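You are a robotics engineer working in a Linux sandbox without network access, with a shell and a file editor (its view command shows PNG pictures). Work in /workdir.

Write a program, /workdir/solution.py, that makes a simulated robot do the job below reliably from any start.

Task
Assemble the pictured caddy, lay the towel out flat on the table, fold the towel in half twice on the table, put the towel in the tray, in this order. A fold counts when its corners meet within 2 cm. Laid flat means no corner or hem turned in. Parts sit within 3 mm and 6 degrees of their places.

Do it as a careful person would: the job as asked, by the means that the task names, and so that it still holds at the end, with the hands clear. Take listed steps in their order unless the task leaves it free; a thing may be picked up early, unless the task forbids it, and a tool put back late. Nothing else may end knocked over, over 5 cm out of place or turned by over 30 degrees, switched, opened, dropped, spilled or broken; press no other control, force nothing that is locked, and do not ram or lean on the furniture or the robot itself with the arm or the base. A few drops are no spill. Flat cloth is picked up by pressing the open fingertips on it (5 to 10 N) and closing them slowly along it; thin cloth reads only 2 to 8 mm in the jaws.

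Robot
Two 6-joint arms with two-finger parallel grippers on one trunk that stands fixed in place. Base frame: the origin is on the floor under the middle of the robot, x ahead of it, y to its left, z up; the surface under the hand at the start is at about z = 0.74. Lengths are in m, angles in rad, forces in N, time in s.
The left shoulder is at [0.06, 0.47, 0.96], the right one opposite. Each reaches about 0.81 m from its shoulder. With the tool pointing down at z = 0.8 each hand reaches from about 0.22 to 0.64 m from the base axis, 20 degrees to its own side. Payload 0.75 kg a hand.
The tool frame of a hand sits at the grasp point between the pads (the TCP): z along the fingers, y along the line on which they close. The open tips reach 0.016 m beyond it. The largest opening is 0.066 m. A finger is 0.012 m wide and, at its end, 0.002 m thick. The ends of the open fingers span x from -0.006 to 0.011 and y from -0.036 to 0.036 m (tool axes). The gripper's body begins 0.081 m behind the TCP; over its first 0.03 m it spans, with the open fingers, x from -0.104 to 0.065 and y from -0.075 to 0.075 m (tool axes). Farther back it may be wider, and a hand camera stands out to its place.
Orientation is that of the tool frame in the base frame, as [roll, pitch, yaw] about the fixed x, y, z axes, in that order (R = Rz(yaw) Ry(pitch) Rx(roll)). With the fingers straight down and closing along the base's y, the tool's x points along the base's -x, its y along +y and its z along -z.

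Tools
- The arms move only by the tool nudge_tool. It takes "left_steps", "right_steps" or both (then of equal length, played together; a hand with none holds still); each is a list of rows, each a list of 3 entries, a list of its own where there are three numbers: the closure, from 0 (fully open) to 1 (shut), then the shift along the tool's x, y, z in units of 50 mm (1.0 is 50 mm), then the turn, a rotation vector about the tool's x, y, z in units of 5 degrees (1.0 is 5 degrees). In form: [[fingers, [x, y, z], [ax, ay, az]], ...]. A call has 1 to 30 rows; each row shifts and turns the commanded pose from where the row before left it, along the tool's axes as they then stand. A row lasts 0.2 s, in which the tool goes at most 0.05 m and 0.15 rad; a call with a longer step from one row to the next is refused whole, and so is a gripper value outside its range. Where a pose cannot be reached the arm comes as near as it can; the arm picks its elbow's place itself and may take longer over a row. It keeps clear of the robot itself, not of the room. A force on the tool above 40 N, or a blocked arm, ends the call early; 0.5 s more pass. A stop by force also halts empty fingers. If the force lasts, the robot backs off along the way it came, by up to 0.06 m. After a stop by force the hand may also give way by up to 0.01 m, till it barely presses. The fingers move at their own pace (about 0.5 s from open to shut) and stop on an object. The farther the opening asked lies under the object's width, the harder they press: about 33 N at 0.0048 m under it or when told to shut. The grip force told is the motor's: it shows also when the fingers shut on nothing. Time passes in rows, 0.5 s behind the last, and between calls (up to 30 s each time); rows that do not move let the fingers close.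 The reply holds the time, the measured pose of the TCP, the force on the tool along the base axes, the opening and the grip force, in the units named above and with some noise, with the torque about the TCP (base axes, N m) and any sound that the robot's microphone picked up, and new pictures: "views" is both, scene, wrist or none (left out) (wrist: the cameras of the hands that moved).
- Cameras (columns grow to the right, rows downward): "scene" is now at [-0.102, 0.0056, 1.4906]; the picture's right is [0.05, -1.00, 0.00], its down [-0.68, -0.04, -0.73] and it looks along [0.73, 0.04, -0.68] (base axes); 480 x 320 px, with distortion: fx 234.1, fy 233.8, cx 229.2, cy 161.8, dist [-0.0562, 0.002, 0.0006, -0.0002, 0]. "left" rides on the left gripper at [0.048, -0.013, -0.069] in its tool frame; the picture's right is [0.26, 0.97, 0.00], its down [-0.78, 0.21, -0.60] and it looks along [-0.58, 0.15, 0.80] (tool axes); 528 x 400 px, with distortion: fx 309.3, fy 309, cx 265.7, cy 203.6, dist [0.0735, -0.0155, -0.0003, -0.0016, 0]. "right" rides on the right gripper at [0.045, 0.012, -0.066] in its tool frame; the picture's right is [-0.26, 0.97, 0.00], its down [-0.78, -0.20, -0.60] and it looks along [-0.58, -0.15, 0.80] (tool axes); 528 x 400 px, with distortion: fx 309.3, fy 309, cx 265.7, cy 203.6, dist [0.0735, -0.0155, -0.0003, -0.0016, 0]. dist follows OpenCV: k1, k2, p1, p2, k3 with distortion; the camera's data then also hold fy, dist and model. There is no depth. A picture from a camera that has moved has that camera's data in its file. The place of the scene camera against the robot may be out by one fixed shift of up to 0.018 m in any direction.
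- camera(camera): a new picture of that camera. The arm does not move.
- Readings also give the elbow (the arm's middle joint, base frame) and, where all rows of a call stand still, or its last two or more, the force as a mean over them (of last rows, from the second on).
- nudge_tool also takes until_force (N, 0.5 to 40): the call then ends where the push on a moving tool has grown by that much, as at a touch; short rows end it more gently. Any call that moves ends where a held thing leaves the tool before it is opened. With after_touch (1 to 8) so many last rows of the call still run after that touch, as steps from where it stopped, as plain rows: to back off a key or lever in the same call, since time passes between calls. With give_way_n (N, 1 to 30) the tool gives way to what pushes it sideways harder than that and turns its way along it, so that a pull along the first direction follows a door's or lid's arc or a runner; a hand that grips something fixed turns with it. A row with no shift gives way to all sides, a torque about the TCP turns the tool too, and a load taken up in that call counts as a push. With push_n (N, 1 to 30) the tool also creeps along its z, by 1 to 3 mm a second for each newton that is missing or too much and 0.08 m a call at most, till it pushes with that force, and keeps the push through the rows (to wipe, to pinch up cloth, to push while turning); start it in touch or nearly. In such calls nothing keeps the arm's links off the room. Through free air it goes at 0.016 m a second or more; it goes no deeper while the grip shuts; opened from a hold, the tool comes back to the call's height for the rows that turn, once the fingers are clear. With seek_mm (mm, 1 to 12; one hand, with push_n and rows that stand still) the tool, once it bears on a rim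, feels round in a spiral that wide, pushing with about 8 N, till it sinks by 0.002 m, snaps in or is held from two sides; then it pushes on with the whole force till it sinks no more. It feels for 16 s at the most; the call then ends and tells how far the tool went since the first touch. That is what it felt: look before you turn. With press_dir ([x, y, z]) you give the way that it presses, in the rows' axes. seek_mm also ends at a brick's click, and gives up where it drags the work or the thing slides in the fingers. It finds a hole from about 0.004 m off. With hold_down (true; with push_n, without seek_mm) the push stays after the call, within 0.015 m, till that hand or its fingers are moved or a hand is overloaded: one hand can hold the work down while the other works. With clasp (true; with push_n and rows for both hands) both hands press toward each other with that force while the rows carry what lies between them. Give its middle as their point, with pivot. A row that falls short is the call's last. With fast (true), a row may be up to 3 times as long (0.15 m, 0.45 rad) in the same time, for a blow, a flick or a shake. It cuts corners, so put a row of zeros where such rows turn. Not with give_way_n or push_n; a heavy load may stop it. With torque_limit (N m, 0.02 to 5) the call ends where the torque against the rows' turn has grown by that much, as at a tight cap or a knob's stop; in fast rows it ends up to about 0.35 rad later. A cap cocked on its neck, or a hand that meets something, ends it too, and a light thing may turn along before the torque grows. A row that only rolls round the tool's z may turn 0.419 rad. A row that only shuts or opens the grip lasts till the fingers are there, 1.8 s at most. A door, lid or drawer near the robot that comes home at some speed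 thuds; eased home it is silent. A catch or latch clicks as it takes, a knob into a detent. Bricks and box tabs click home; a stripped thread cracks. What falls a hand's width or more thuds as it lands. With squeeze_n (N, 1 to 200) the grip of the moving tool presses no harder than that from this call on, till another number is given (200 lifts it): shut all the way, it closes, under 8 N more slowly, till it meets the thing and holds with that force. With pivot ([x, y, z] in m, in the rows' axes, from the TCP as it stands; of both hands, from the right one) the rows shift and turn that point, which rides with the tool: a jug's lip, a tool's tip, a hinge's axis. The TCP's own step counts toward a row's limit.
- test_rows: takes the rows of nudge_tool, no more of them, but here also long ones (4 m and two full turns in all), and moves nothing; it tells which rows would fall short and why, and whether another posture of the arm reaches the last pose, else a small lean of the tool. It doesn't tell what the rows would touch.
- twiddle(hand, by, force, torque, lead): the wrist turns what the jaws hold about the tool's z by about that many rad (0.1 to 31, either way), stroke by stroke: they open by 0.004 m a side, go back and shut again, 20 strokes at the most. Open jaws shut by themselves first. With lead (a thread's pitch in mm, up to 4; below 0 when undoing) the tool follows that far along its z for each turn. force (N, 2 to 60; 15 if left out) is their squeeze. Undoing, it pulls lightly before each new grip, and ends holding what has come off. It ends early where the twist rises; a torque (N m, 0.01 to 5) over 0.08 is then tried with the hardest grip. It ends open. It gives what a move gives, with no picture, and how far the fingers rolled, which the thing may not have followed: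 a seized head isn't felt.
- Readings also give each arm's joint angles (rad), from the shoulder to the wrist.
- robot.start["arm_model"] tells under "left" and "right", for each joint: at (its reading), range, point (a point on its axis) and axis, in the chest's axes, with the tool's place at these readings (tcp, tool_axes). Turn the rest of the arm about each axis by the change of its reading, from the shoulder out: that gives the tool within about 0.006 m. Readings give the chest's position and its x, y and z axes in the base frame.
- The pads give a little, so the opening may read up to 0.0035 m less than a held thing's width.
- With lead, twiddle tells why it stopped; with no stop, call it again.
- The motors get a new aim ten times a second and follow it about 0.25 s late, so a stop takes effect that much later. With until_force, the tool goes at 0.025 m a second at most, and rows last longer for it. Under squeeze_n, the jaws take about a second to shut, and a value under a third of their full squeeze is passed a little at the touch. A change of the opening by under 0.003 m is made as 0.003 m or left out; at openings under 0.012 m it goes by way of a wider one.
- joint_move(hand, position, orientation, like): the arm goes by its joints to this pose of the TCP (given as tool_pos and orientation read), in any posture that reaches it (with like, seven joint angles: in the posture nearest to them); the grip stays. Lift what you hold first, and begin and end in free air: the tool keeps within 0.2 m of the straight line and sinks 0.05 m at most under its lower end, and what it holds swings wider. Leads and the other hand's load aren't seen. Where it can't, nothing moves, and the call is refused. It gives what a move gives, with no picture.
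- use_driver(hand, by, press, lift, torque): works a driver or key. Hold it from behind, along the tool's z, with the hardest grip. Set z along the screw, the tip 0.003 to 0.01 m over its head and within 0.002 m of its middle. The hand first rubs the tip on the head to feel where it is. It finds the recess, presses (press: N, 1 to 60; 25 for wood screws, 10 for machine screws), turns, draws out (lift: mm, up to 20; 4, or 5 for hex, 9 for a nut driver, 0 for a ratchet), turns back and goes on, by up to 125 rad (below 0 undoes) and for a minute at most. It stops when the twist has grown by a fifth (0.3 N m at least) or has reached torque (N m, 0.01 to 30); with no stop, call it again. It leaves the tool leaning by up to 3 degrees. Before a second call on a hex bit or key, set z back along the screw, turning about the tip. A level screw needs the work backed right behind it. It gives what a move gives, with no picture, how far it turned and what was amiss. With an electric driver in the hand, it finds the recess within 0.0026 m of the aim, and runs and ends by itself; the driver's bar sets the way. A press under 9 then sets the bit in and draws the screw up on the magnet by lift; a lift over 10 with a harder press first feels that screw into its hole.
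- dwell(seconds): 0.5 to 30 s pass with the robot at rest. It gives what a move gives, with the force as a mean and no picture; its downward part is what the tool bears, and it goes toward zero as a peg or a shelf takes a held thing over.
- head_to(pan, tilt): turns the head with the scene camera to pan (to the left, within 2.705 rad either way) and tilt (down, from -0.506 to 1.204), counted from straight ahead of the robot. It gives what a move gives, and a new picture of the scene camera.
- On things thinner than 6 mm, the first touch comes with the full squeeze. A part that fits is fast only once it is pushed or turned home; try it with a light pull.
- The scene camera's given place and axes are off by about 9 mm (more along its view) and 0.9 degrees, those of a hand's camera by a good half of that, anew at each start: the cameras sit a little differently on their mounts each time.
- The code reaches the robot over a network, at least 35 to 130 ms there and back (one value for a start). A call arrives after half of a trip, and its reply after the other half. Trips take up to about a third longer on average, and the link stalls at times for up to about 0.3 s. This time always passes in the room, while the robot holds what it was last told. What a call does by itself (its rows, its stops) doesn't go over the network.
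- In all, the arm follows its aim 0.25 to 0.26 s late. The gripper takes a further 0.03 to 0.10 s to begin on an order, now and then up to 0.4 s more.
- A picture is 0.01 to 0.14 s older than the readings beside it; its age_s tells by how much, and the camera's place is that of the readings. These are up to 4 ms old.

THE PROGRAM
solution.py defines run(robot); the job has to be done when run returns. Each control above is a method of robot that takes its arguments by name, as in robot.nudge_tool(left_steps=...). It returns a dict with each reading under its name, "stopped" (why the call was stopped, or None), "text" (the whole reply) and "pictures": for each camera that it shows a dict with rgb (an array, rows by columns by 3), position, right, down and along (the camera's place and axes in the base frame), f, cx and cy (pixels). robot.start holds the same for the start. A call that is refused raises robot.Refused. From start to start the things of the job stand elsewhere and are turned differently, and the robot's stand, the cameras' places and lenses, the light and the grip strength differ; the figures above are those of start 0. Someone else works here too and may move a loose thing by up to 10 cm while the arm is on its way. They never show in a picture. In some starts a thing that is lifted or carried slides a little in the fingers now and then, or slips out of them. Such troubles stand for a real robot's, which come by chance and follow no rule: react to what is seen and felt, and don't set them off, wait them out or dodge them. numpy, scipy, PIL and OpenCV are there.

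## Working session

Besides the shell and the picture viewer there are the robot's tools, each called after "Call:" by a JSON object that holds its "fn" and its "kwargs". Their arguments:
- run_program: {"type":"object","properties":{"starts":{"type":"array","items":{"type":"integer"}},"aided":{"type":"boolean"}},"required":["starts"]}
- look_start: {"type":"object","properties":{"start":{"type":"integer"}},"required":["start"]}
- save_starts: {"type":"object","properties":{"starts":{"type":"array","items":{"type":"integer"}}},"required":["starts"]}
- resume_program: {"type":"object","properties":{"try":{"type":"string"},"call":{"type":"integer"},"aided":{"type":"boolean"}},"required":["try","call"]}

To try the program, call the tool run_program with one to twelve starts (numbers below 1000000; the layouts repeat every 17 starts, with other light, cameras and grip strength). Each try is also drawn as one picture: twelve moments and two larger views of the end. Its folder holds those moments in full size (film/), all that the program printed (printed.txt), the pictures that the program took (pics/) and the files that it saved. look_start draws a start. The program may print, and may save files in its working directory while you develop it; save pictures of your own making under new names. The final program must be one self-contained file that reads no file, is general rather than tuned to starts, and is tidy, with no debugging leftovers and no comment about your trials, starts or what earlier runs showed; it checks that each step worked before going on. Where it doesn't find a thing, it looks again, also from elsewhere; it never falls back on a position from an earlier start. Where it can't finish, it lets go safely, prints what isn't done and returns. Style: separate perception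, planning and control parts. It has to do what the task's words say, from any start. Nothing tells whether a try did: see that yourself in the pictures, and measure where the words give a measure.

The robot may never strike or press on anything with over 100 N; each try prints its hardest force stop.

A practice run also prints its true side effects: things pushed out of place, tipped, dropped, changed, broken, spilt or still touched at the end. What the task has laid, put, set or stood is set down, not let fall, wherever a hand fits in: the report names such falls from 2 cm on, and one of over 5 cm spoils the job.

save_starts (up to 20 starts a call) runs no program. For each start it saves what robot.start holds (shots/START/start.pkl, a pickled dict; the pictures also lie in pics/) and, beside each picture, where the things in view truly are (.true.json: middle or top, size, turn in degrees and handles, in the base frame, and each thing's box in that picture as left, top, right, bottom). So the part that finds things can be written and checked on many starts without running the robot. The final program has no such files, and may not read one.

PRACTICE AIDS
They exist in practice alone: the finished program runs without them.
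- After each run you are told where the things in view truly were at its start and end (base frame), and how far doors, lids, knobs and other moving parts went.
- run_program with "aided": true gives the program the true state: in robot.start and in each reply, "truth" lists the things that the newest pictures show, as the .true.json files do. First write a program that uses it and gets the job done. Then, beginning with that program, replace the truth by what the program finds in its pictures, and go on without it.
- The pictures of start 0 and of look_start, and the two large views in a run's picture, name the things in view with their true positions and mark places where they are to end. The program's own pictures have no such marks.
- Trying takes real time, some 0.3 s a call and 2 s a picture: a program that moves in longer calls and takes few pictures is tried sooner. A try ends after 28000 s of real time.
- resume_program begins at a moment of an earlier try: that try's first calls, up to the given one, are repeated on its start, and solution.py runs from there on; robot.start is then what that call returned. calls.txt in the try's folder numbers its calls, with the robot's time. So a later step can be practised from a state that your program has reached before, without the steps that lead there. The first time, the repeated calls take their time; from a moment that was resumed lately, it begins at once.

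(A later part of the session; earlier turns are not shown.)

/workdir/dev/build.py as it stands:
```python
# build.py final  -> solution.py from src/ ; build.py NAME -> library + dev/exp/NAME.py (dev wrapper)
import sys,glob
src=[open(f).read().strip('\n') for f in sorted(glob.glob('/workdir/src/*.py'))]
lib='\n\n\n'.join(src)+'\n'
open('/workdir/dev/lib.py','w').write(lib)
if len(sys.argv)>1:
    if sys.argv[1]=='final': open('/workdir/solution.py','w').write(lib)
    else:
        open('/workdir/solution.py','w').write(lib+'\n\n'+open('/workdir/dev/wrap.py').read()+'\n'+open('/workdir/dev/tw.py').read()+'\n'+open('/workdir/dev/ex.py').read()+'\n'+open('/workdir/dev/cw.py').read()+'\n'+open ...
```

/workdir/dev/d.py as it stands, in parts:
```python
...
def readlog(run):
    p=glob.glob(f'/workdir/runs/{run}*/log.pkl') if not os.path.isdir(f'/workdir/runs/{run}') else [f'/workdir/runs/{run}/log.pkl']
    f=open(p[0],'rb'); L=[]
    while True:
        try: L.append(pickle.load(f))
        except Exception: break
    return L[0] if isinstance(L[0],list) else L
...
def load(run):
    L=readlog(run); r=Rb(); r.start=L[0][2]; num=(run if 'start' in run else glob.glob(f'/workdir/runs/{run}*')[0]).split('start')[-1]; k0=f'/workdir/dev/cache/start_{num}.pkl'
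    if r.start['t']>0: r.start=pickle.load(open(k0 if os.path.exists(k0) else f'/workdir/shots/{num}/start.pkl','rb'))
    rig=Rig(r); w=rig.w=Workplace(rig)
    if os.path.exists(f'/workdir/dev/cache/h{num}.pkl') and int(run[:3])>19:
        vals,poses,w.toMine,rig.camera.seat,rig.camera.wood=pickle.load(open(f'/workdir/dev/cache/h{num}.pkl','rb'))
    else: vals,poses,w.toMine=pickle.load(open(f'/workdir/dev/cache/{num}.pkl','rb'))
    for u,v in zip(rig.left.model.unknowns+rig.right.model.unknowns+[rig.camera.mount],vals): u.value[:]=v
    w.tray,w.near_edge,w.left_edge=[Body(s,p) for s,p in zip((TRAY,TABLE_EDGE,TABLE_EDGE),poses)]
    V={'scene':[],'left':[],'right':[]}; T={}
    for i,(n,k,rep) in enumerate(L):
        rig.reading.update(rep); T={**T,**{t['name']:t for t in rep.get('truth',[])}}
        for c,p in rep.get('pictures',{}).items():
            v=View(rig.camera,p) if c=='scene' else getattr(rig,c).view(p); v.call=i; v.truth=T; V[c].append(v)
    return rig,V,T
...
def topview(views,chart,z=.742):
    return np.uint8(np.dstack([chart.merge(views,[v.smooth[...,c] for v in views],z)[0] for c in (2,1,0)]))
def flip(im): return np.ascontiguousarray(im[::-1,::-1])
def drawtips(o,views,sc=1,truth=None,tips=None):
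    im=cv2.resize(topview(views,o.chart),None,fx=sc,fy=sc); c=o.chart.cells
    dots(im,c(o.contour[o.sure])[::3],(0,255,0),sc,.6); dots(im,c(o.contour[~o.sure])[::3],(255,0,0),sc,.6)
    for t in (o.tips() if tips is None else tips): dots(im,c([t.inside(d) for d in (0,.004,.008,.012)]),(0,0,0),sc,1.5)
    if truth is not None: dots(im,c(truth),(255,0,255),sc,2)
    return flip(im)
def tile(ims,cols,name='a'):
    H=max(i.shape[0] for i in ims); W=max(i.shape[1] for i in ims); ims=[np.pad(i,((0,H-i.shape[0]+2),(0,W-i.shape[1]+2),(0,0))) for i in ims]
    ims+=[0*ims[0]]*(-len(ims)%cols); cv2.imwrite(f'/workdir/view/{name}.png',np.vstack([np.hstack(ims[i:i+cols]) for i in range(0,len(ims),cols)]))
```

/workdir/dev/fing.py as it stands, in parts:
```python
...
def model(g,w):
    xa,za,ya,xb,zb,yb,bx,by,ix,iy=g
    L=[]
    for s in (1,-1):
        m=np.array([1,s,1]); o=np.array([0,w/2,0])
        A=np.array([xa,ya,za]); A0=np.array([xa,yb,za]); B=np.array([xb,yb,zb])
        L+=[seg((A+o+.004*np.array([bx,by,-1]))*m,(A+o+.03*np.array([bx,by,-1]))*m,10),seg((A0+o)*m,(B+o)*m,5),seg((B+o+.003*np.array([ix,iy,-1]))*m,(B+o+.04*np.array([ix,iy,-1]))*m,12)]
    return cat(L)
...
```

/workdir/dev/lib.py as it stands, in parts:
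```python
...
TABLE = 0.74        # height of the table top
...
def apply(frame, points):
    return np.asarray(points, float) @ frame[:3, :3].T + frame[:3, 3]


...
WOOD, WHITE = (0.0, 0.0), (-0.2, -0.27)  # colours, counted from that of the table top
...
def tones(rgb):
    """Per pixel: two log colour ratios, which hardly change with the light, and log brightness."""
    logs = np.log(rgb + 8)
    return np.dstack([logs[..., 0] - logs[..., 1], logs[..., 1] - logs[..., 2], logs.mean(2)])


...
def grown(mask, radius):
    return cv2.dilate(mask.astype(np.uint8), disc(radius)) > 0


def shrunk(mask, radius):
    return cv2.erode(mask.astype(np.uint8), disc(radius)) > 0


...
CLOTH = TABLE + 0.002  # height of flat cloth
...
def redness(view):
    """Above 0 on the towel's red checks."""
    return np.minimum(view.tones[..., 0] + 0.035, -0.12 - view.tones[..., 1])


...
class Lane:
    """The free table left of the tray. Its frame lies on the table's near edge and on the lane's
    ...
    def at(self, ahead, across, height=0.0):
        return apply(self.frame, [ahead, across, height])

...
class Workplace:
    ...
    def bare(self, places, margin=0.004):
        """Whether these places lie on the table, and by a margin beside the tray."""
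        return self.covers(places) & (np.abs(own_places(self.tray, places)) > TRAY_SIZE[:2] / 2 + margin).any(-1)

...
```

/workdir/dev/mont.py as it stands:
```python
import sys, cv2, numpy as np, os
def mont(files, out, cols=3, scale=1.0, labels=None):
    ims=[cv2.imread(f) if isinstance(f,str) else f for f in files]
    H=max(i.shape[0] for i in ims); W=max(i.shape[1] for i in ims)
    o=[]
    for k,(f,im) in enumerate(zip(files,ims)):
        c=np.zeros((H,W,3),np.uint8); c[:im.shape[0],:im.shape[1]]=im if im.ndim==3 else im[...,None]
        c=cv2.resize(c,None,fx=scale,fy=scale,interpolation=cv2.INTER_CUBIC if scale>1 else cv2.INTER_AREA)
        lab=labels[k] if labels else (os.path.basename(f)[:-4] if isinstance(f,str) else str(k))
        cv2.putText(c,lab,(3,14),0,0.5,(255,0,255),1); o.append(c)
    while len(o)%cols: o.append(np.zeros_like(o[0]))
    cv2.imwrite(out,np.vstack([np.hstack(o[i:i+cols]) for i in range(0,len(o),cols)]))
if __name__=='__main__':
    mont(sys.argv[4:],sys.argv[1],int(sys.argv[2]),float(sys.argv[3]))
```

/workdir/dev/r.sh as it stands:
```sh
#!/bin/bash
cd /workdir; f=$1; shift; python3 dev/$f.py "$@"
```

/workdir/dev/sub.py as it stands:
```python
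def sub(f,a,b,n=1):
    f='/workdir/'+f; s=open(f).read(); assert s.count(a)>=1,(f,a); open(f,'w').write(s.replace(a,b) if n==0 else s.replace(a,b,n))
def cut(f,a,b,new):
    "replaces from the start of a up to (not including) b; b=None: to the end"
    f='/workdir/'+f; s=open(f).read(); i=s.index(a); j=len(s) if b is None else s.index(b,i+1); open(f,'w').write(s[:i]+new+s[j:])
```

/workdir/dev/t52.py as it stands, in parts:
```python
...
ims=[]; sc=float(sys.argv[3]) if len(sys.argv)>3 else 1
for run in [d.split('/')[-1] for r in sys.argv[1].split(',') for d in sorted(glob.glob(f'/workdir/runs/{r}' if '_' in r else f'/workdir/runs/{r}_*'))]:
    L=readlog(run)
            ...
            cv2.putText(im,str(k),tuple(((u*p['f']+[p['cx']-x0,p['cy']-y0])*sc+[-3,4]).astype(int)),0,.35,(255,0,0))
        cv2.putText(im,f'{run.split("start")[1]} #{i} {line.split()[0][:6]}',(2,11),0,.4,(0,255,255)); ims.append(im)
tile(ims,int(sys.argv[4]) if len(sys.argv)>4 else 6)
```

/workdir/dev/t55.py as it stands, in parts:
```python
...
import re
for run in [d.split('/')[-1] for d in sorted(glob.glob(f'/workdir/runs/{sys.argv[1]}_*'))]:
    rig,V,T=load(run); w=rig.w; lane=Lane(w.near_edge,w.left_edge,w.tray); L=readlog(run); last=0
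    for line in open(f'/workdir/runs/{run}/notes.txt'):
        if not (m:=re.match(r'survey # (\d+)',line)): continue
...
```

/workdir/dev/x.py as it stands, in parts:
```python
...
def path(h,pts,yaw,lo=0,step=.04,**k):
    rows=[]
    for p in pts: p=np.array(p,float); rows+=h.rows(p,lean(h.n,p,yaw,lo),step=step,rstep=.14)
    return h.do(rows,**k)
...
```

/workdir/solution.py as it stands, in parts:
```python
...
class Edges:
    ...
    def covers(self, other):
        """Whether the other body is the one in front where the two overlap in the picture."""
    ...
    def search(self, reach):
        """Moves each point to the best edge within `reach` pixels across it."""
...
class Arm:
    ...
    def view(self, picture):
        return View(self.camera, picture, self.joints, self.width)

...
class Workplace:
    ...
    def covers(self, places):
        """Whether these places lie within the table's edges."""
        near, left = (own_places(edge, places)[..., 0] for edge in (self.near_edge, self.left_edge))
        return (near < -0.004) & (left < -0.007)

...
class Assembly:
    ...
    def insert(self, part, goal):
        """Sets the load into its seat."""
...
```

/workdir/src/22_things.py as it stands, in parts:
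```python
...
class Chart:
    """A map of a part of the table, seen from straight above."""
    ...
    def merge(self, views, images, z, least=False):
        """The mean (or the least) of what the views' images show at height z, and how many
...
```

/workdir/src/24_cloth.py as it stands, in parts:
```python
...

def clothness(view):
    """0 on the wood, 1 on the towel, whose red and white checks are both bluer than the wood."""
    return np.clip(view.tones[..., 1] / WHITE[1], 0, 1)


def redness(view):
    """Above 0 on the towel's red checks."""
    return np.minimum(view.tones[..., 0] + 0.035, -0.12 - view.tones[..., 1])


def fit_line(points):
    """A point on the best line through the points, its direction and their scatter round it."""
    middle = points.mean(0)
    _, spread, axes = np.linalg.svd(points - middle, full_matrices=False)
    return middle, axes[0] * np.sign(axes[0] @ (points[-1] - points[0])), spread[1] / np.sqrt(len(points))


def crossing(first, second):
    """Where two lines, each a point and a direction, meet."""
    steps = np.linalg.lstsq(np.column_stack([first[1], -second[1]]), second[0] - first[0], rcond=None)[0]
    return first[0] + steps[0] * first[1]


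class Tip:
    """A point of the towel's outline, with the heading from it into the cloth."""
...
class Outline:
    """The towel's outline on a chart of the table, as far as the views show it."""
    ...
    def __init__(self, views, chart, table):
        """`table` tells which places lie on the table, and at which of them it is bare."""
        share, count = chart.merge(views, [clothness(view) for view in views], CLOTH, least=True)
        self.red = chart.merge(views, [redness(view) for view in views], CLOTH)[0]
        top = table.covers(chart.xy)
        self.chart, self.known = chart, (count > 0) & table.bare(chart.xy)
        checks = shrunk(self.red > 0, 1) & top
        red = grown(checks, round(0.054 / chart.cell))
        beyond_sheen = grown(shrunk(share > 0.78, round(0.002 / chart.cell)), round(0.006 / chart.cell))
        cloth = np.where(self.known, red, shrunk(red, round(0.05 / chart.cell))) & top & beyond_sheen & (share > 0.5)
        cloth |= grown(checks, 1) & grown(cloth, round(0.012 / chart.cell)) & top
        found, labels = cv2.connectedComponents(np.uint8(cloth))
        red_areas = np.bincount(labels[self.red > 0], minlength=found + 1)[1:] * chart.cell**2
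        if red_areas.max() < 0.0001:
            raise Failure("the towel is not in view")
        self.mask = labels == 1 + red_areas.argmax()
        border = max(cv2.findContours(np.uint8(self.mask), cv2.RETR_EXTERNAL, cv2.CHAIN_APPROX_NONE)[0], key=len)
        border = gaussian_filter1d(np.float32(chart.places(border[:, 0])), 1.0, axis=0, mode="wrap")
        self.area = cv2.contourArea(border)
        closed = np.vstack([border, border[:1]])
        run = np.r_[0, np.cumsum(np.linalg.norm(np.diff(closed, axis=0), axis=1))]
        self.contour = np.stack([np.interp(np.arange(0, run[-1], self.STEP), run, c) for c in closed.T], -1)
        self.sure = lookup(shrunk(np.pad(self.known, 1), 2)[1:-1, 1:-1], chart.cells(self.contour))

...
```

```bash
cd /workdir && grep -n "class Chart" -A40 src/22_things.py; grep -n "def wood_tone" -A14 src/*.py; cat > dev/t57.py <<'E'
# collects the close-ups and scene surveys of a run -> dev/cu.pkl (views with tones), for work on the segmentation
from d import *
out=[]
for d in sorted(glob.glob('/workdir/runs/048_*')):
    run=d.split('/')[-1]; rig,V,T=load(run); L=readlog(run); w=rig.w
    for side in ('left','right'):
        for v in V[side]:
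            if v.call<28 or L[v.call][0]!='nudge_tool': continue
            tool=getattr(rig,side).model.tool(v.joints); p=apply(tool,[-.04,0,.136])
            if abs(p[2]-TABLE)>.06: continue
            ch=Chart(p-.12,p+.12,.001); share,count=ch.merge([v],[v.tones[...,1]/WHITE[1]],CLOTH)
            out.append(dict(run=run,call=v.call,side=side,rgb=topview([v],ch),share=np.float16(share),t0=np.float16(ch.merge([v],[v.tones[...,0]],CLOTH)[0]),t2=np.float16(ch.merge([v],[v.tones[...,2]],CLOTH)[0]),seen=(count>0)&w.bare(ch.xy),red=ch.merge([v],[redness(v)],CLOTH)[0]>0))
    print(run,len(out),rig.left.camera.wood,rig.right.camera.wood,rig.camera.wood)
pickle.dump(out,open('/workdir/dev/cu.pkl','wb'))
E
dev/r.sh t57
```

```text
53:class Chart:
54-    """A map of a part of the table, seen from straight above."""
55-
56-    def __init__(self, low, high, cell):
57-        self.low, self.cell = np.array(low[:2], float), cell
58-        xs, ys = (np.arange(a, b, cell) for a, b in zip(low[:2], high[:2]))
59-        self.xy = np.stack(np.meshgrid(xs, ys, indexing="ij"), -1)
60-        self.shape = self.xy.shape[:2]
61-
62-    def cells(self, points):
63-        """Column and row of points."""
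64-        return ((np.asarray(points)[..., :2] - self.low) / self.cell)[..., ::-1]
65-
66-    def places(self, cells):
67-        return np.asarray(cells, float)[..., ::-1] * self.cell + self.low
68-
69-    def pixels(self, view, z):
70-        return view.project(np.dstack([self.xy, np.full(self.shape, z)]))
71-
72-    def merge(self, views, images, z, least=False):
73-        """The mean (or the least) of what the views' images show at height z, and how many
74-        views show it."""
75-        pixels = [self.pixels(view, z) for view in views]
76-        seen = np.array([lookup(view.clear, own) for view, own in zip(views, pixels)])
77-        values = np.array([sample(image.astype(np.float32), own) for image, own in zip(images, pixels)])
78-        count = np.float32(seen.sum(0))
79-        if least:
80-            return values.min(0, where=seen, initial=1e6) * (count > 0), count
81-        return (values * seen).sum(0) / np.maximum(count, 1), count
82-
83-    def match(self, evidence, line, yaws, margin):
84-        """Where a footprint fits best, with evidence inside it and none in a margin round it.
85-        Returns the score (1 at best), the place and the yaw."""
86-        half = int((np.linalg.norm(line[:, :2], axis=1).max() + margin) / self.cell) + 2
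87-        best = (-np.inf, None, None)
88-        for yaw in yaws:
89-            inside = np.zeros((2 * half + 1,) * 2, np.uint8)
90-            fill_hull(inside, (line @ rot_z(yaw).T)[:, 1::-1] / self.cell + half)
91-            rim = grown(inside, round(margin / self.cell)) & (inside == 0)
92-            template = np.float32(inside / inside.sum() - rim / rim.sum()) / 2
93-            scores = cv2.filter2D(np.float32(evidence), -1, template, borderType=cv2.BORDER_CONSTANT)
src/20_fit.py:150:def wood_tone(view):
src/20_fit.py-151-    """The colour of the table top in this picture: the commonest warm colour on it."""
src/20_fit.py-152-    grid = np.stack(np.meshgrid(np.arange(0.33, 0.75, 0.005), np.arange(-0.9, 0.36, 0.005), [TABLE]), -1)
src/20_fit.py-153-    pixels = view.project(grid.reshape(-1, 3))
src/20_fit.py-154-    colours = sample(view.tones, pixels[lookup(view.clear, pixels)][None])[0, :, :2]
src/20_fit.py-155-    centre = np.median(colours[colours[:, 0] > np.percentile(colours[:, 0], 70)], 0)
src/20_fit.py-156-    for _ in range(4):
src/20_fit.py-157-        centre = colours[np.linalg.norm(colours - centre, axis=1) < 0.1].mean(0)
src/20_fit.py-158-    return np.float32([*centre, 0])
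src/20_fit.py-159-
src/20_fit.py-160-
src/20_fit.py-161-class Shape:
src/20_fit.py-162-    """A thing's form: convex solids that make its outline, and rims that show inside it. The
src/20_fit.py-163-    solids of a shape without rims are stacked along z, and their outlines show on each other."""
src/20_fit.py-164-
048_start17 19 [0.171 0.223 0.   ] [0.197 0.277 0.   ] [0.202 0.274 0.   ]
048_start18 45 [0.228 0.33  0.   ] [0.217 0.311 0.   ] [0.276 0.369 0.   ]
048_start19 52 [0.197 0.263 0.   ] [0.2   0.282 0.   ] [0.168 0.265 0.   ]
048_start20 68 [0.283 0.395 0.   ] [0.287 0.403 0.   ] [0.249 0.376 0.   ]
048_start21 86 [0.178 0.285 0.   ] [0.2   0.273 0.   ] [0.178 0.272 0.   ]
048_start22 87 [0.24 0.34 0.  ] [0.201 0.303 0.   ] [0.228 0.318 0.   ]
048_start23 95 [0.244 0.322 0.   ] [0.22  0.333 0.   ] [0.242 0.333 0.   ]
048_start24 139 [0.13  0.314 0.   ] [0.208 0.33  0.   ] [0.261 0.387 0.   ]
048_start25 154 [0.225 0.362 0.   ] [0.285 0.427 0.   ] [0.246 0.374 0.   ]
048_start26 164 [0.239 0.301 0.   ] [0.212 0.288 0.   ] [0.241 0.308 0.   ]
048_start27 176 [0.241 0.333 0.   ] [0.247 0.321 0.   ] [0.219 0.32  0.   ]
048_start28 198 [0.211 0.278 0.   ] [0.192 0.312 0.   ] [0.236 0.326 0.   ]
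```

```bash
cd /workdir && cat > dev/t58.py <<'E'
from d import *
D=pickle.load(open('/workdir/dev/cu.pkl','rb'))
ims=[]
for a in sys.argv[1:]:
    n,c,s=a.split(':'); e=next(e for e in D if e['run'].endswith(n) and e['call']==int(c) and e['side'][0]==s)
    g=lambda x,lo,hi:cv2.applyColorMap(np.uint8(np.clip((np.float32(x)-lo)/(hi-lo),0,1)*255),cv2.COLORMAP_JET)
    ims+=[flip(i) for i in (e['rgb'],g(e['share'],-.25,1.5),g(-e['t0'],-.1,.35),g(e['t2']-np.median(e['t2'][e['seen']]),-.4,.4))]
tile(ims,4)
E
dev/r.sh t58 24:74:r 25:77:r 25:180:r
```

```text
(no output)
```

View /workdir/view/a.png

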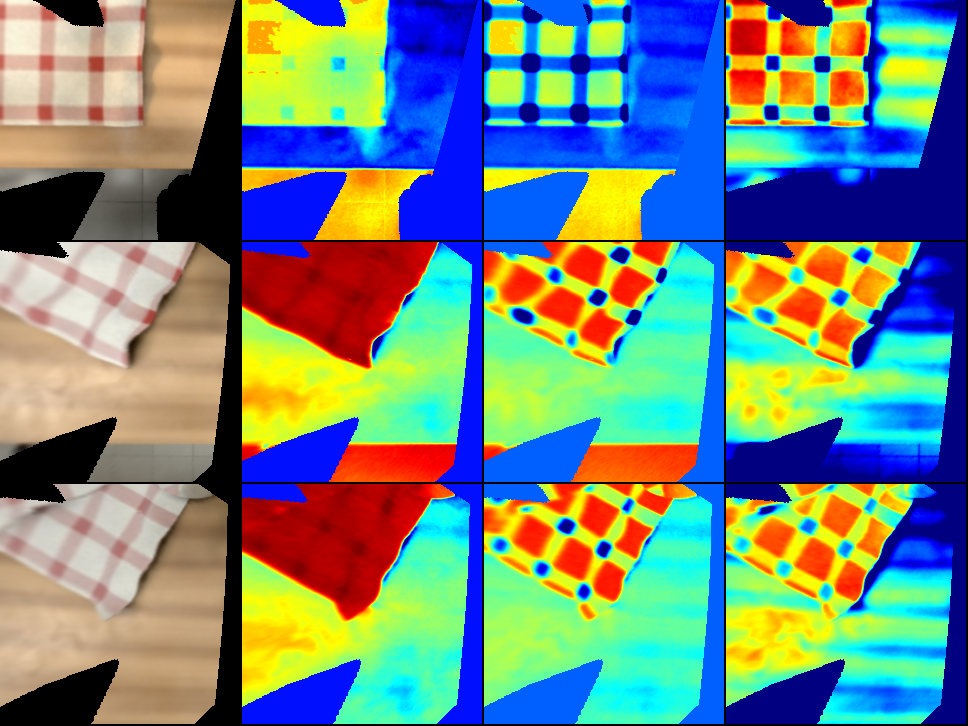

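```bash
cd /workdir && cat > dev/t59.py <<'E'
from d import *
D=pickle.load(open('/workdir/dev/cu.pkl','rb'))
ims=[]; R=[]
for e in D:
    t1=np.float32(e['share'])*WHITE[1]; t0=np.float32(e['t0']); p=t0-.74*t1; s=e['seen']; raw=np.float32(e['share'])
    ch=shrunk(p>.15,1)&s
    if ch.sum()<30: R.append([np.nan]*6); continue
    ring=grown(ch,8)&~ch&s; c=np.median(raw[ring]); wd=s&(raw<c-.35)&~grown(ch,8); far=s&~grown(ch,50)
    R.append([c,np.median(raw[wd]) if wd.any() else np.nan,np.percentile(raw[far],99) if far.sum()>200 else np.nan,np.percentile(p[far],99.5) if far.sum()>200 else np.nan,np.percentile(p[ch],90),np.percentile(raw[shrunk(grown(ch,25),25)&s],3)])
R=np.array(R); print(np.nanpercentile(R,[0,2,10,50,90,98,100],axis=0)); print(np.nanpercentile((R[:,[2,5]]-R[:,[1]])/(R[:,[0]]-R[:,[1]]),[0,2,10,50,90,98,100],axis=0), np.nanpercentile(R[:,0]-R[:,1],[0,2,10,50,100]))
for n in (17,19,20,24,25,28):
    rig,V,T=load(f'048_start{n}'); v=V['scene'][len(V['scene'])//2]; lane=Lane(rig.w.near_edge,rig.w.left_edge,rig.w.tray); ch=Chart(lane.at(-.03,-.15),lane.at(.55,.55),.002)
    g=lambda x,lo,hi:cv2.applyColorMap(np.uint8(np.clip((np.float32(x)-lo)/(hi-lo),0,1)*255),cv2.COLORMAP_JET)
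    p=ch.merge([v],[v.tones[...,0]-.74*v.tones[...,1]],CLOTH)[0]
    ims+=[flip(i) for i in (topview([v],ch),g(p,-.1,.3))]
tile(ims,4)
E
dev/r.sh t59
```

```text
[[ 0.69  -0.141 -0.011  0.01   0.342 -0.179]
 [ 0.752 -0.064  0.072  0.016  0.468  0.208]
 [ 0.788 -0.01   0.161  0.031  0.575  0.495]
 [ 0.926  0.166  0.404  0.047  0.717  0.751]
 [ 1.097  0.382  1.002  0.065  0.821  0.957]
 [ 1.373  0.606  1.084  0.078  0.891  1.282]
 [ 1.435  0.679  1.129  0.136  0.987  1.39 ]]
[[ 0.048 -0.351]
 [ 0.083  0.192]
 [ 0.126  0.507]
 [ 0.277  0.755]
 [ 1.078  0.922]
 [ 1.154  0.956]
 [ 1.199  0.977]] [0.533 0.574 0.634 0.764 1.041]
```

View /workdir/view/a.png

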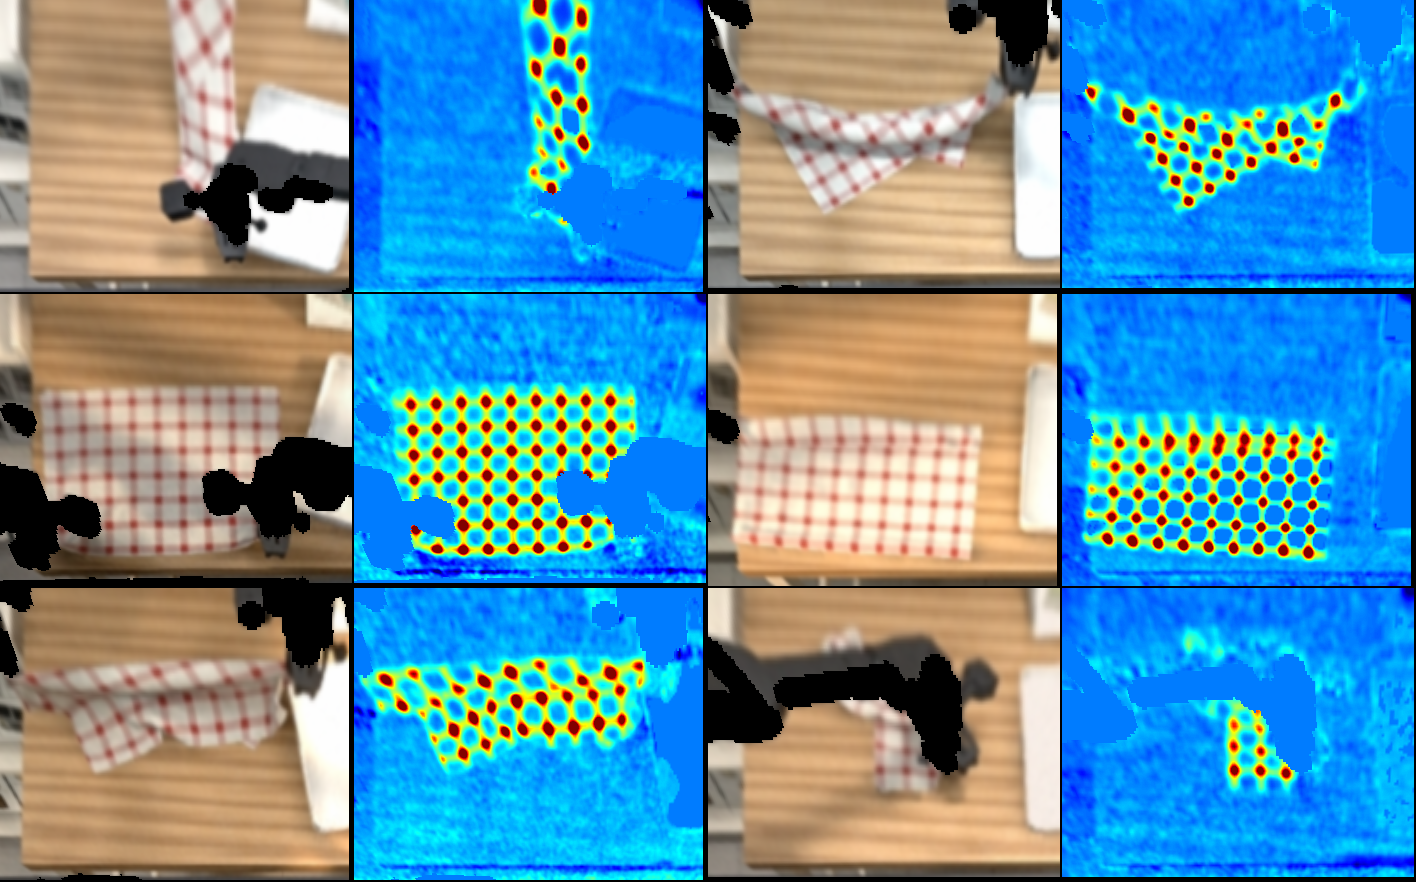

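```bash
cd /workdir && python3 - <<'E'
import sys; sys.path.insert(0,'dev')
from sub import *
cut('src/24_cloth.py','def clothness(view):','def fit_line','''def redness(view):
    """Above 0 on the towel's red checks, however the light is tinted."""
    return view.tones[..., 0] - view.tones[..., 1] * WHITE[0] / WHITE[1] - 0.14


def clothness(view, chart, bare):
    """0 on the wood, 1 on the towel, whose red and white checks are both bluer than the wood.
    Both levels are taken from where the view shows the bare cells of a chart."""
    blue = view.tones[..., 1] / WHITE[1]
    levels, count = chart.merge([view], [blue], CLOTH)
    seen, checks = bare & (count > 0), shrunk(chart.merge([view], [redness(view)], CLOTH)[0] > 0, 1)
    cloth = levels[seen & ~checks & grown(checks & seen, round(0.008 / chart.cell))]
    cloth = max(np.median(cloth), 0.65) if len(cloth) else 1.0
    wood = levels[seen & (levels < cloth - 0.4)]
    wood = np.median(wood) if len(wood) else cloth - 0.8
    return np.clip((blue - wood) / (cloth - wood), 0, 1)


''')
cut('src/24_cloth.py','        share, count = chart.merge(views, [clothness','        checks = shrunk(self.red','''        top, bare = table.covers(chart.xy), table.bare(chart.xy)
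        share, count = chart.merge(views, [clothness(view, chart, bare) for view in views], CLOTH, least=True)
        self.red = chart.merge(views, [redness(view) for view in views], CLOTH)[0]
        self.chart, self.known = chart, (count > 0) & bare
''')
E
python3 dev/build.py; grep -n "redness\|clothness" src/*.py | grep -v 24_cloth
cat > dev/t60.py <<'E'
# t60.py RUN from count: close-up outlines of a run
from d import *
ims=[]
for d in sorted(glob.glob(f'/workdir/runs/{sys.argv[1]}_*')):
    run=d.split('/')[-1]; rig,V,T=load(run); L=readlog(run); w=rig.w
    for side in ('left','right'):
        for v in V[side][::int(sys.argv[2])]:
            if v.call<28 or L[v.call][0]!='nudge_tool': continue
            tool=getattr(rig,side).model.tool(v.joints); p=apply(tool,[-.04,0,.136])
            if abs(p[2]-TABLE)>.06: continue
            ch=Chart(p-.12,p+.12,.001)
            try: im=drawtips(Outline([v],ch,w),[v],.62,tips=[])
            except Failure: im=flip(cv2.resize(topview([v],ch),None,fx=.62,fy=.62))
            cv2.putText(im,f'{run[-2:]}:{v.call}{side[0]}',(2,11),0,.4,(0,255,255)); ims.append(im)
tile(ims[:108],12)
E
dev/r.sh t60 048 2
cat > dev/t61.py <<'E'
import re,glob,sys,collections
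for run in sys.argv[1:]:
  R=collections.defaultdict(list)
  for d in sorted(glob.glob(f'/workdir/runs/{run}_*')):
    n=int(d.split('start')[1])
    for l in open(d+'/notes.txt'):
        m=re.search(r'pinch # (\d+) (\w) (\d)? ?at .* lean (\d+) w ([\d.]+)',l)
        if m and m[3] in ('1',None): R[n%3 if run=='048' else 0].append((float(m[5]),int(m[4]),f'{n}:{m[1]}{m[2]}'))
  for k,v in R.items(): print(run,k,len(v),'miss',[(x[2],x[1]) for x in v if x[0]<=.001],'leans>25:',sum(x[1]>25 for x in v))
E
python3 dev/t61.py 048 026; grep -n "def pinch(" -B3 -A22 runs/026_start1/solution.py 2>/dev/null | head -50; ls runs/026_start1
```

```text
048 2 47 miss [('17:66r', 12), ('17:74r', 10), ('17:83r', 10), ('17:202r', 43), ('17:208r', 40), ('17:217r', 43), ('20:68r', 26), ('23:64r', 10), ('26:71l', 10)] leans>25: 5
048 0 70 miss [('18:54r', 37), ('18:91r', 6), ('18:102r', 6), ('18:153l', 2), ('18:244r', 14), ('21:83l', 2), ('21:97l', 3), ('21:110l', 14), ('21:130l', 14), ('21:153r', 14), ('24:137r', 34), ('24:211r', 2), ('24:220r', 2), ('27:43l', 2), ('27:52l', 2), ('27:60l', 2), ('27:124r', 3)] leans>25: 12
048 1 45 miss [('25:85r', 34), ('25:190r', 34), ('28:51r', 20), ('28:196l', 40), ('28:204l', 37), ('28:213l', 37), ('28:253r', 29), ('28:263r', 26), ('28:273r', 14)] leans>25: 15
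026 0 100 miss [('0:85r', 1), ('0:91r', 1), ('1:112r', 14), ('2:41l', 1), ('2:47l', 1), ('2:53l', 1), ('2:142l', 1), ('2:187l', 1), ('2:193l', 1), ('2:215l', 1), ('3:83r', 40), ('8:28r', 29), ('8:49l', 1)] leans>25: 17
1288-            return
1289-
1290-
1291:def pinch(rig, poses, opening):
1292-    """Presses the open fingers of some arms on the cloth, shuts them slowly and eases off."""
1293-    press_down(rig, poses, opening)
1294-    rig.grip(list(poses), 0.0, 5)
1295-    try:
1296-        rig.play(*[arm.plan().wait(1, press=0).shift(0.012 * UP, 0.06) for arm in poses])
1297-    except Stopped:
1298-        rig.play(*[arm.plan().line(shifted(tool, 0.012 * UP)) for arm, tool in poses.items()])
1299-
1300-
1301-def carry(rig, routes, speed=0.15, rotations=None, rows=None, **options):
1302-    """Takes the fingertips of some arms through their routes' places, in step. `rotations` lists
1303-    for an arm the tool's rotation at each place, and `rows` the length of each leg. Fails if cloth
1304-    is lost on the way."""
1305-    motions, holding = [arm.plan() for arm in routes], [arm for arm in routes if arm.holds]
1306-    for leg, places in enumerate(zip(*routes.values())):
1307-        wanted = [rotations[arm][leg] if rotations else pointing_down(upright_yaw(arm.tool)) for arm in routes]
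1308-        seconds = max(max(length(place - fingertips(motion.tool)) / speed, motion.turn_to(place, rotation) / 0.7)
1309-                      for motion, place, rotation in zip(motions, places, wanted))
1310-        for motion, place, rotation in zip(motions, places, wanted):
1311-            motion.carry(place, rows[leg] if rows else int(seconds / ROW_TIME) + 1, rotation)
1312-    views = rig.play(*motions, **options)
1313-    if not all(arm.holds for arm in holding):
calls.txt
film
film.png
log.pkl
notes.txt
pics
printed.txt
solution.py
```

View /workdir/view/a.png

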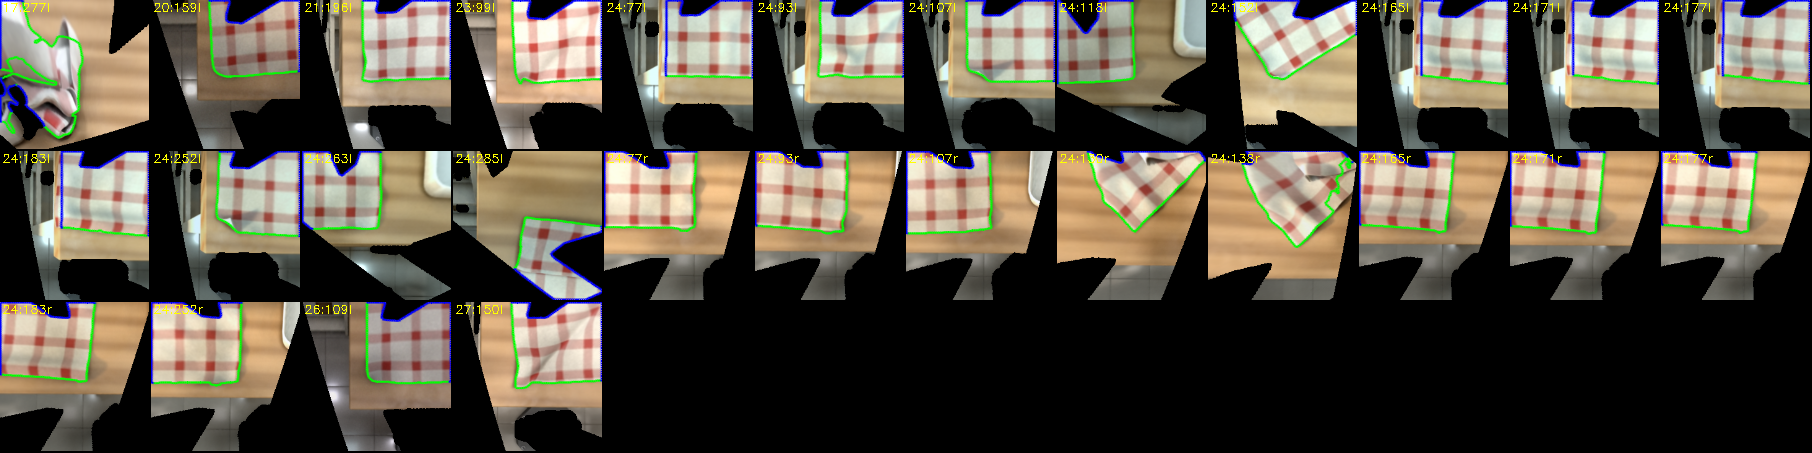

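```bash
cd /workdir && for n in 20 27; do grep -B4 -A3 '^FLAT' runs/048_start$n/notes.txt | cut -c1-170; done; cat > dev/t62.py <<'E'
# t62.py RUN pattern: the hand picture that follows each matching note
from d import *
import re
ims=[]; sc=float(sys.argv[3]) if len(sys.argv)>3 else .7
for run in [d.split('/')[-1] for r in sys.argv[1].split(',') for d in sorted(glob.glob(f'/workdir/runs/{r}' if '_' in r else f'/workdir/runs/{r}_*'))]:
    L=readlog(run)
    for line in open(f'/workdir/runs/{run}/notes.txt'):
        m=re.search(r'# (\d+)',line)
        if not m or not re.search(sys.argv[2],line): continue
        i=next((i for i in range(int(m[1]),len(L)) if L[i][0]=='nudge_tool' and L[i][2].get('pictures')),None)
        if i is None: continue
        for p in L[i][2]['pictures'].values():
            im=cv2.resize(flip(p['rgb'][...,::-1]),None,fx=sc,fy=sc,interpolation=cv2.INTER_AREA); cv2.putText(im,f'{run.split("start")[1]} #{i} {line.split()[0][:6]}',(2,11),0,.4,(0,255,255)); ims.append(im)
tile(ims,int(sys.argv[4]) if len(sys.argv)>4 else 4)
E
dev/r.sh t62 048 '^(FLAT|HALF)' .85 4
```

```text
   tips [[298, 547, 5], [309, 119, 9]]
MOVE fling 431
survey # 156 t 405 [[302, 104, 8], [631, 109, 1], [580, 579, 1], [289, 554, 13]] open 0.94 top 0.76
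  sheet [468, 331, 472, 314] yaw 4 flaw 10 blunt [7, 2, 3, 2] ang [94, 106, 107, 96] area 0.99
FLAT # 156 t 405 01,23 [329, 292] max 562 0.94
  stop # 162 stopped in row 2 (left hand): the held thing left the tool; the comman
  pinch # 168 l 1 at [291, 548] ax 3 lean 18 w 0.0018 c 3 [-1, 6, 18] []
  pinch # 169 r 1 at [310, 111] ax -177 lean 18 w 0.0015 c 0 [1, -10, 16] []
   tips [[354, 469, 7], [349, 37, 7]]
MOVE fling 431
survey # 147 t 342 [[615, 32, 1], [342, 19, 4], [328, 481, 8], [653, 496, 1]] open 0.94 top 0.762
  sheet [462, 310, 481, 323] yaw 0 flaw 16 blunt [5, 5, 4, 8] ang [83, 90, 102, 87] area 0.98
FLAT # 147 t 342 01,23 [273, 326] max 570 0.94
  pinch # 156 l 1 at [345, 457] ax 1 lean 2 w 0.0021 c 2 [-7, 28, 4] []
  pinch # 157 r 1 at [351, 35] ax -179 lean 3 w 0.0011 c 1 [0, -5, 11] []
  before wipe # 165 t 379 [[518, 36, 1], [492, 31, 25], [463, 511, 15], [477, 500, 1]] open 0.47 top 0.765
```

View /workdir/view/a.png

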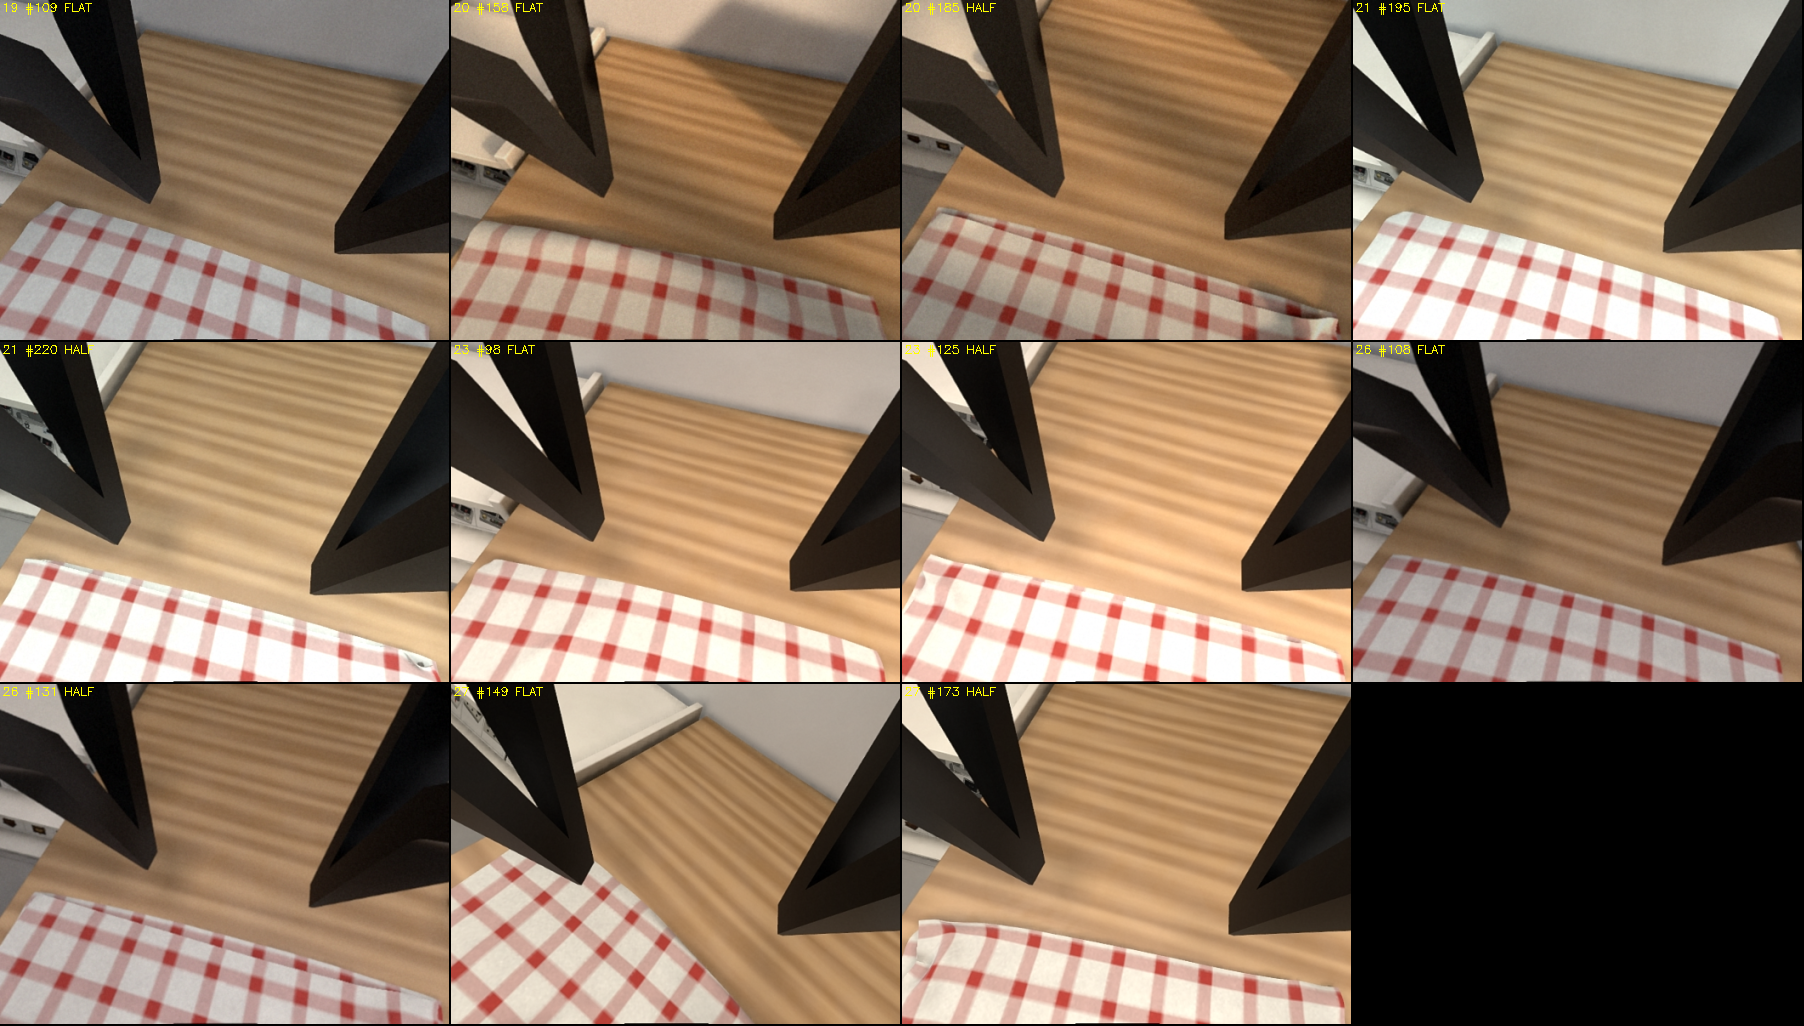

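```bash
cd /workdir && for n in 20 21 23 26 27; do echo == $n; sed -n '/^FLAT/,$p' runs/048_start$n/notes.txt | grep -E 'pinch|wipe|tips|survey|sheet' | grep -v '^    ' | sed -e 's/, /,/g' | cut -c1-150; done; grep -h -B1 '^FLAT' runs/048_*/notes.txt | grep sheet
```

```text
== 20
  pinch # 168 l 1 at [291,548] ax 3 lean 18 w 0.0018 c 3 [-1,6,18] []
  pinch # 169 r 1 at [310,111] ax -177 lean 18 w 0.0015 c 0 [1,-10,16] []
  before wipe # 177 t 448 [[437,100,25],[459,101,1],[455,571,2],[436,564,20]] open 0.52 top 0.775
   tips [[435,554,8],[436,115,13]]
survey # 183 t 461 [[452,105,10],[459,101,2],[455,571,1],[449,564,3]] open 0.52 top 0.761
  sheet [488,172,472,166] yaw 1 flaw 6 blunt [4,4,3,4] ang [91,87,99,93] area 0.52
survey # 197 t 514 [[291,100,7],[289,94,2],[752,146,1],[747,151,3]] open 0.5 top 0.757
  sheet [167,465,169,487] yaw 5 flaw 7 blunt [3,3,4,11] ang [93,89,95,73] area 0.52
  pinch # 207 l 2 at [276,249] ax 171 lean 6 w 0.0022 c 0 [15,-145,10] []
  pinch # 208 r 2 at [290,120] ax -171 lean 32 w 0.003 c 1 [0,-21,4] [[2,-17,13]]
== 21
  pinch # 203 l 1 at [294,529] ax -1 lean 3 w 0.0018 c 2 [0,22,15] []
  pinch # 204 r 1 at [289,102] ax 179 lean 14 w 0.0018 c 1 [-1,-1,3] []
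  before wipe # 212 t 487 [[452,81,1],[432,93,18],[423,556,24],[441,547,1]] open 0.52 top 0.776
   tips [[424,533,9],[432,94,14]]
survey # 218 t 499 [[452,81,1],[446,92,12],[439,553,15],[442,547,1]] open 0.52 top 0.755
  sheet [480,170,476,169] yaw 1 flaw 7 blunt [7,5,4,6] ang [82,89,97,81] area 0.51
survey # 232 t 549 [[278,76,1],[289,84,12],[741,147,14],[739,145,1]] open 0.52 top 0.754
  sheet [170,471,166,474] yaw 8 flaw 4 blunt [5,4,5,6] ang [92,92,90,87] area 0.51
  File "solution.py",line 2224,in edge_pinch
  File "solution.py",line 1238,in pinch_pose
== 23
  pinch # 109 l 1 at [293,438] ax 2 lean 12 w 0.0018 c 2 [-3,16,15] []
  pinch # 110 r 1 at [296,9] ax -178 lean 5 w 0.0015 c 1 [-3,-10,13] []
  before wipe # 118 t 290 [[459,-4,1],[440,-5,25],[411,468,19],[434,462,1]] open 0.5 top 0.773
   tips [[414,451,8],[439,8,12]]
survey # 123 t 302 [[459,-4,1],[456,-2,7],[439,464,13],[432,466,1]] open 0.51 top 0.756
  sheet [479,167,477,154] yaw 2 flaw 11 blunt [6,4,5,5] ang [77,90,96,75] area 0.51
survey # 137 t 340 [[289,73,1],[291,77,7],[739,146,11],[745,163,1]] open 0.51 top 0.759
  sheet [170,470,168,477] yaw 11 flaw 14 blunt [3,4,6,9] ang [91,97,91,66] area 0.51
  File "solution.py",line 2224,in edge_pinch
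  File "solution.py",line 1238,in pinch_pose
== 26
  pinch # 114 l 1 at [297,493] ax 2 lean 15 w 0.0019 c 3 [-1,3,18] []
  pinch # 115 r 1 at [299,61] ax -178 lean 5 w 0.0016 c 0 [0,-16,12] []
  before wipe # 123 t 301 [[437,39,19],[456,42,3],[452,516,1],[434,508,23]] open 0.49 top 0.773
   tips [[434,499,9],[437,58,12]]
survey # 129 t 314 [[454,45,5],[456,42,3],[452,515,1],[452,509,3]] open 0.49 top 0.773
  sheet [480,142,479,160] yaw 2 flaw 17 blunt [7,5,5,5] ang [81,91,94,91] area 0.5
survey # 142 t 358 [[299,72,4],[300,67,3],[747,120,1],[741,120,3]] open 0.5 top 0.757
  sheet [171,453,164,464] yaw 8 flaw 15 blunt [4,5,5,2] ang [97,94,97,106] area 0.5
  pinch # 152 l 2 at [278,222] ax 164 lean 6 w 0.0027 c 0 [28,-143,7] []
  pinch # 153 r 2 at [303,92] ax -170 lean 32 w 0.0024 c 0 [0,-17,10] [[3,-20,2]]
  File "solution.py",line 1238,in pinch_pose
== 27
  pinch # 156 l 1 at [345,457] ax 1 lean 2 w 0.0021 c 2 [-7,28,4] []
  pinch # 157 r 1 at [351,35] ax -179 lean 3 w 0.0011 c 1 [0,-5,11] []
  before wipe # 165 t 379 [[518,36,1],[492,31,25],[463,511,15],[477,500,1]] open 0.47 top 0.765
   tips [[462,482,8],[491,42,16]]
survey # 171 t 395 [[517,34,1],[535,37,5],[481,500,15],[477,502,1]] open 0.5 top 0.759
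  sheet [482,167,477,170] yaw 4 flaw 10 blunt [9,5,3,3] ang [72,89,100,110] area 0.5
survey # 184 t 440 [[336,37,1],[341,20,5],[787,101,1],[795,154,1]] open 0.5 top 0.76
  sheet [171,443,181,466] yaw 10 flaw 25 blunt [6,3,5,9] ang [93,102,95,59] area 0.51
  File "solution.py",line 2224,in edge_pinch
  File "solution.py",line 1238,in pinch_pose
  sheet [473, 330, 473, 337] yaw -2 flaw 8 blunt [4, 2, 5, 5] ang [99, 92, 97, 105] area 1.01
  sheet [468, 331, 472, 314] yaw 4 flaw 10 blunt [7, 2, 3, 2] ang [94, 106, 107, 96] area 0.99
  sheet [465, 331, 476, 328] yaw 0 flaw 6 blunt [5, 4, 4, 7] ang [87, 95, 99, 92] area 1.0
  sheet [462, 329, 478, 330] yaw 2 flaw 6 blunt [4, 4, 4, 7] ang [106, 95, 95, 89] area 1.01
  sheet [469, 319, 477, 328] yaw 1 flaw 9 blunt [6, 3, 4, 4] ang [97, 81, 93, 98] area 1.01
  sheet [462, 310, 481, 323] yaw 0 flaw 16 blunt [5, 5, 4, 8] ang [83, 90, 102, 87] area 0.98
```

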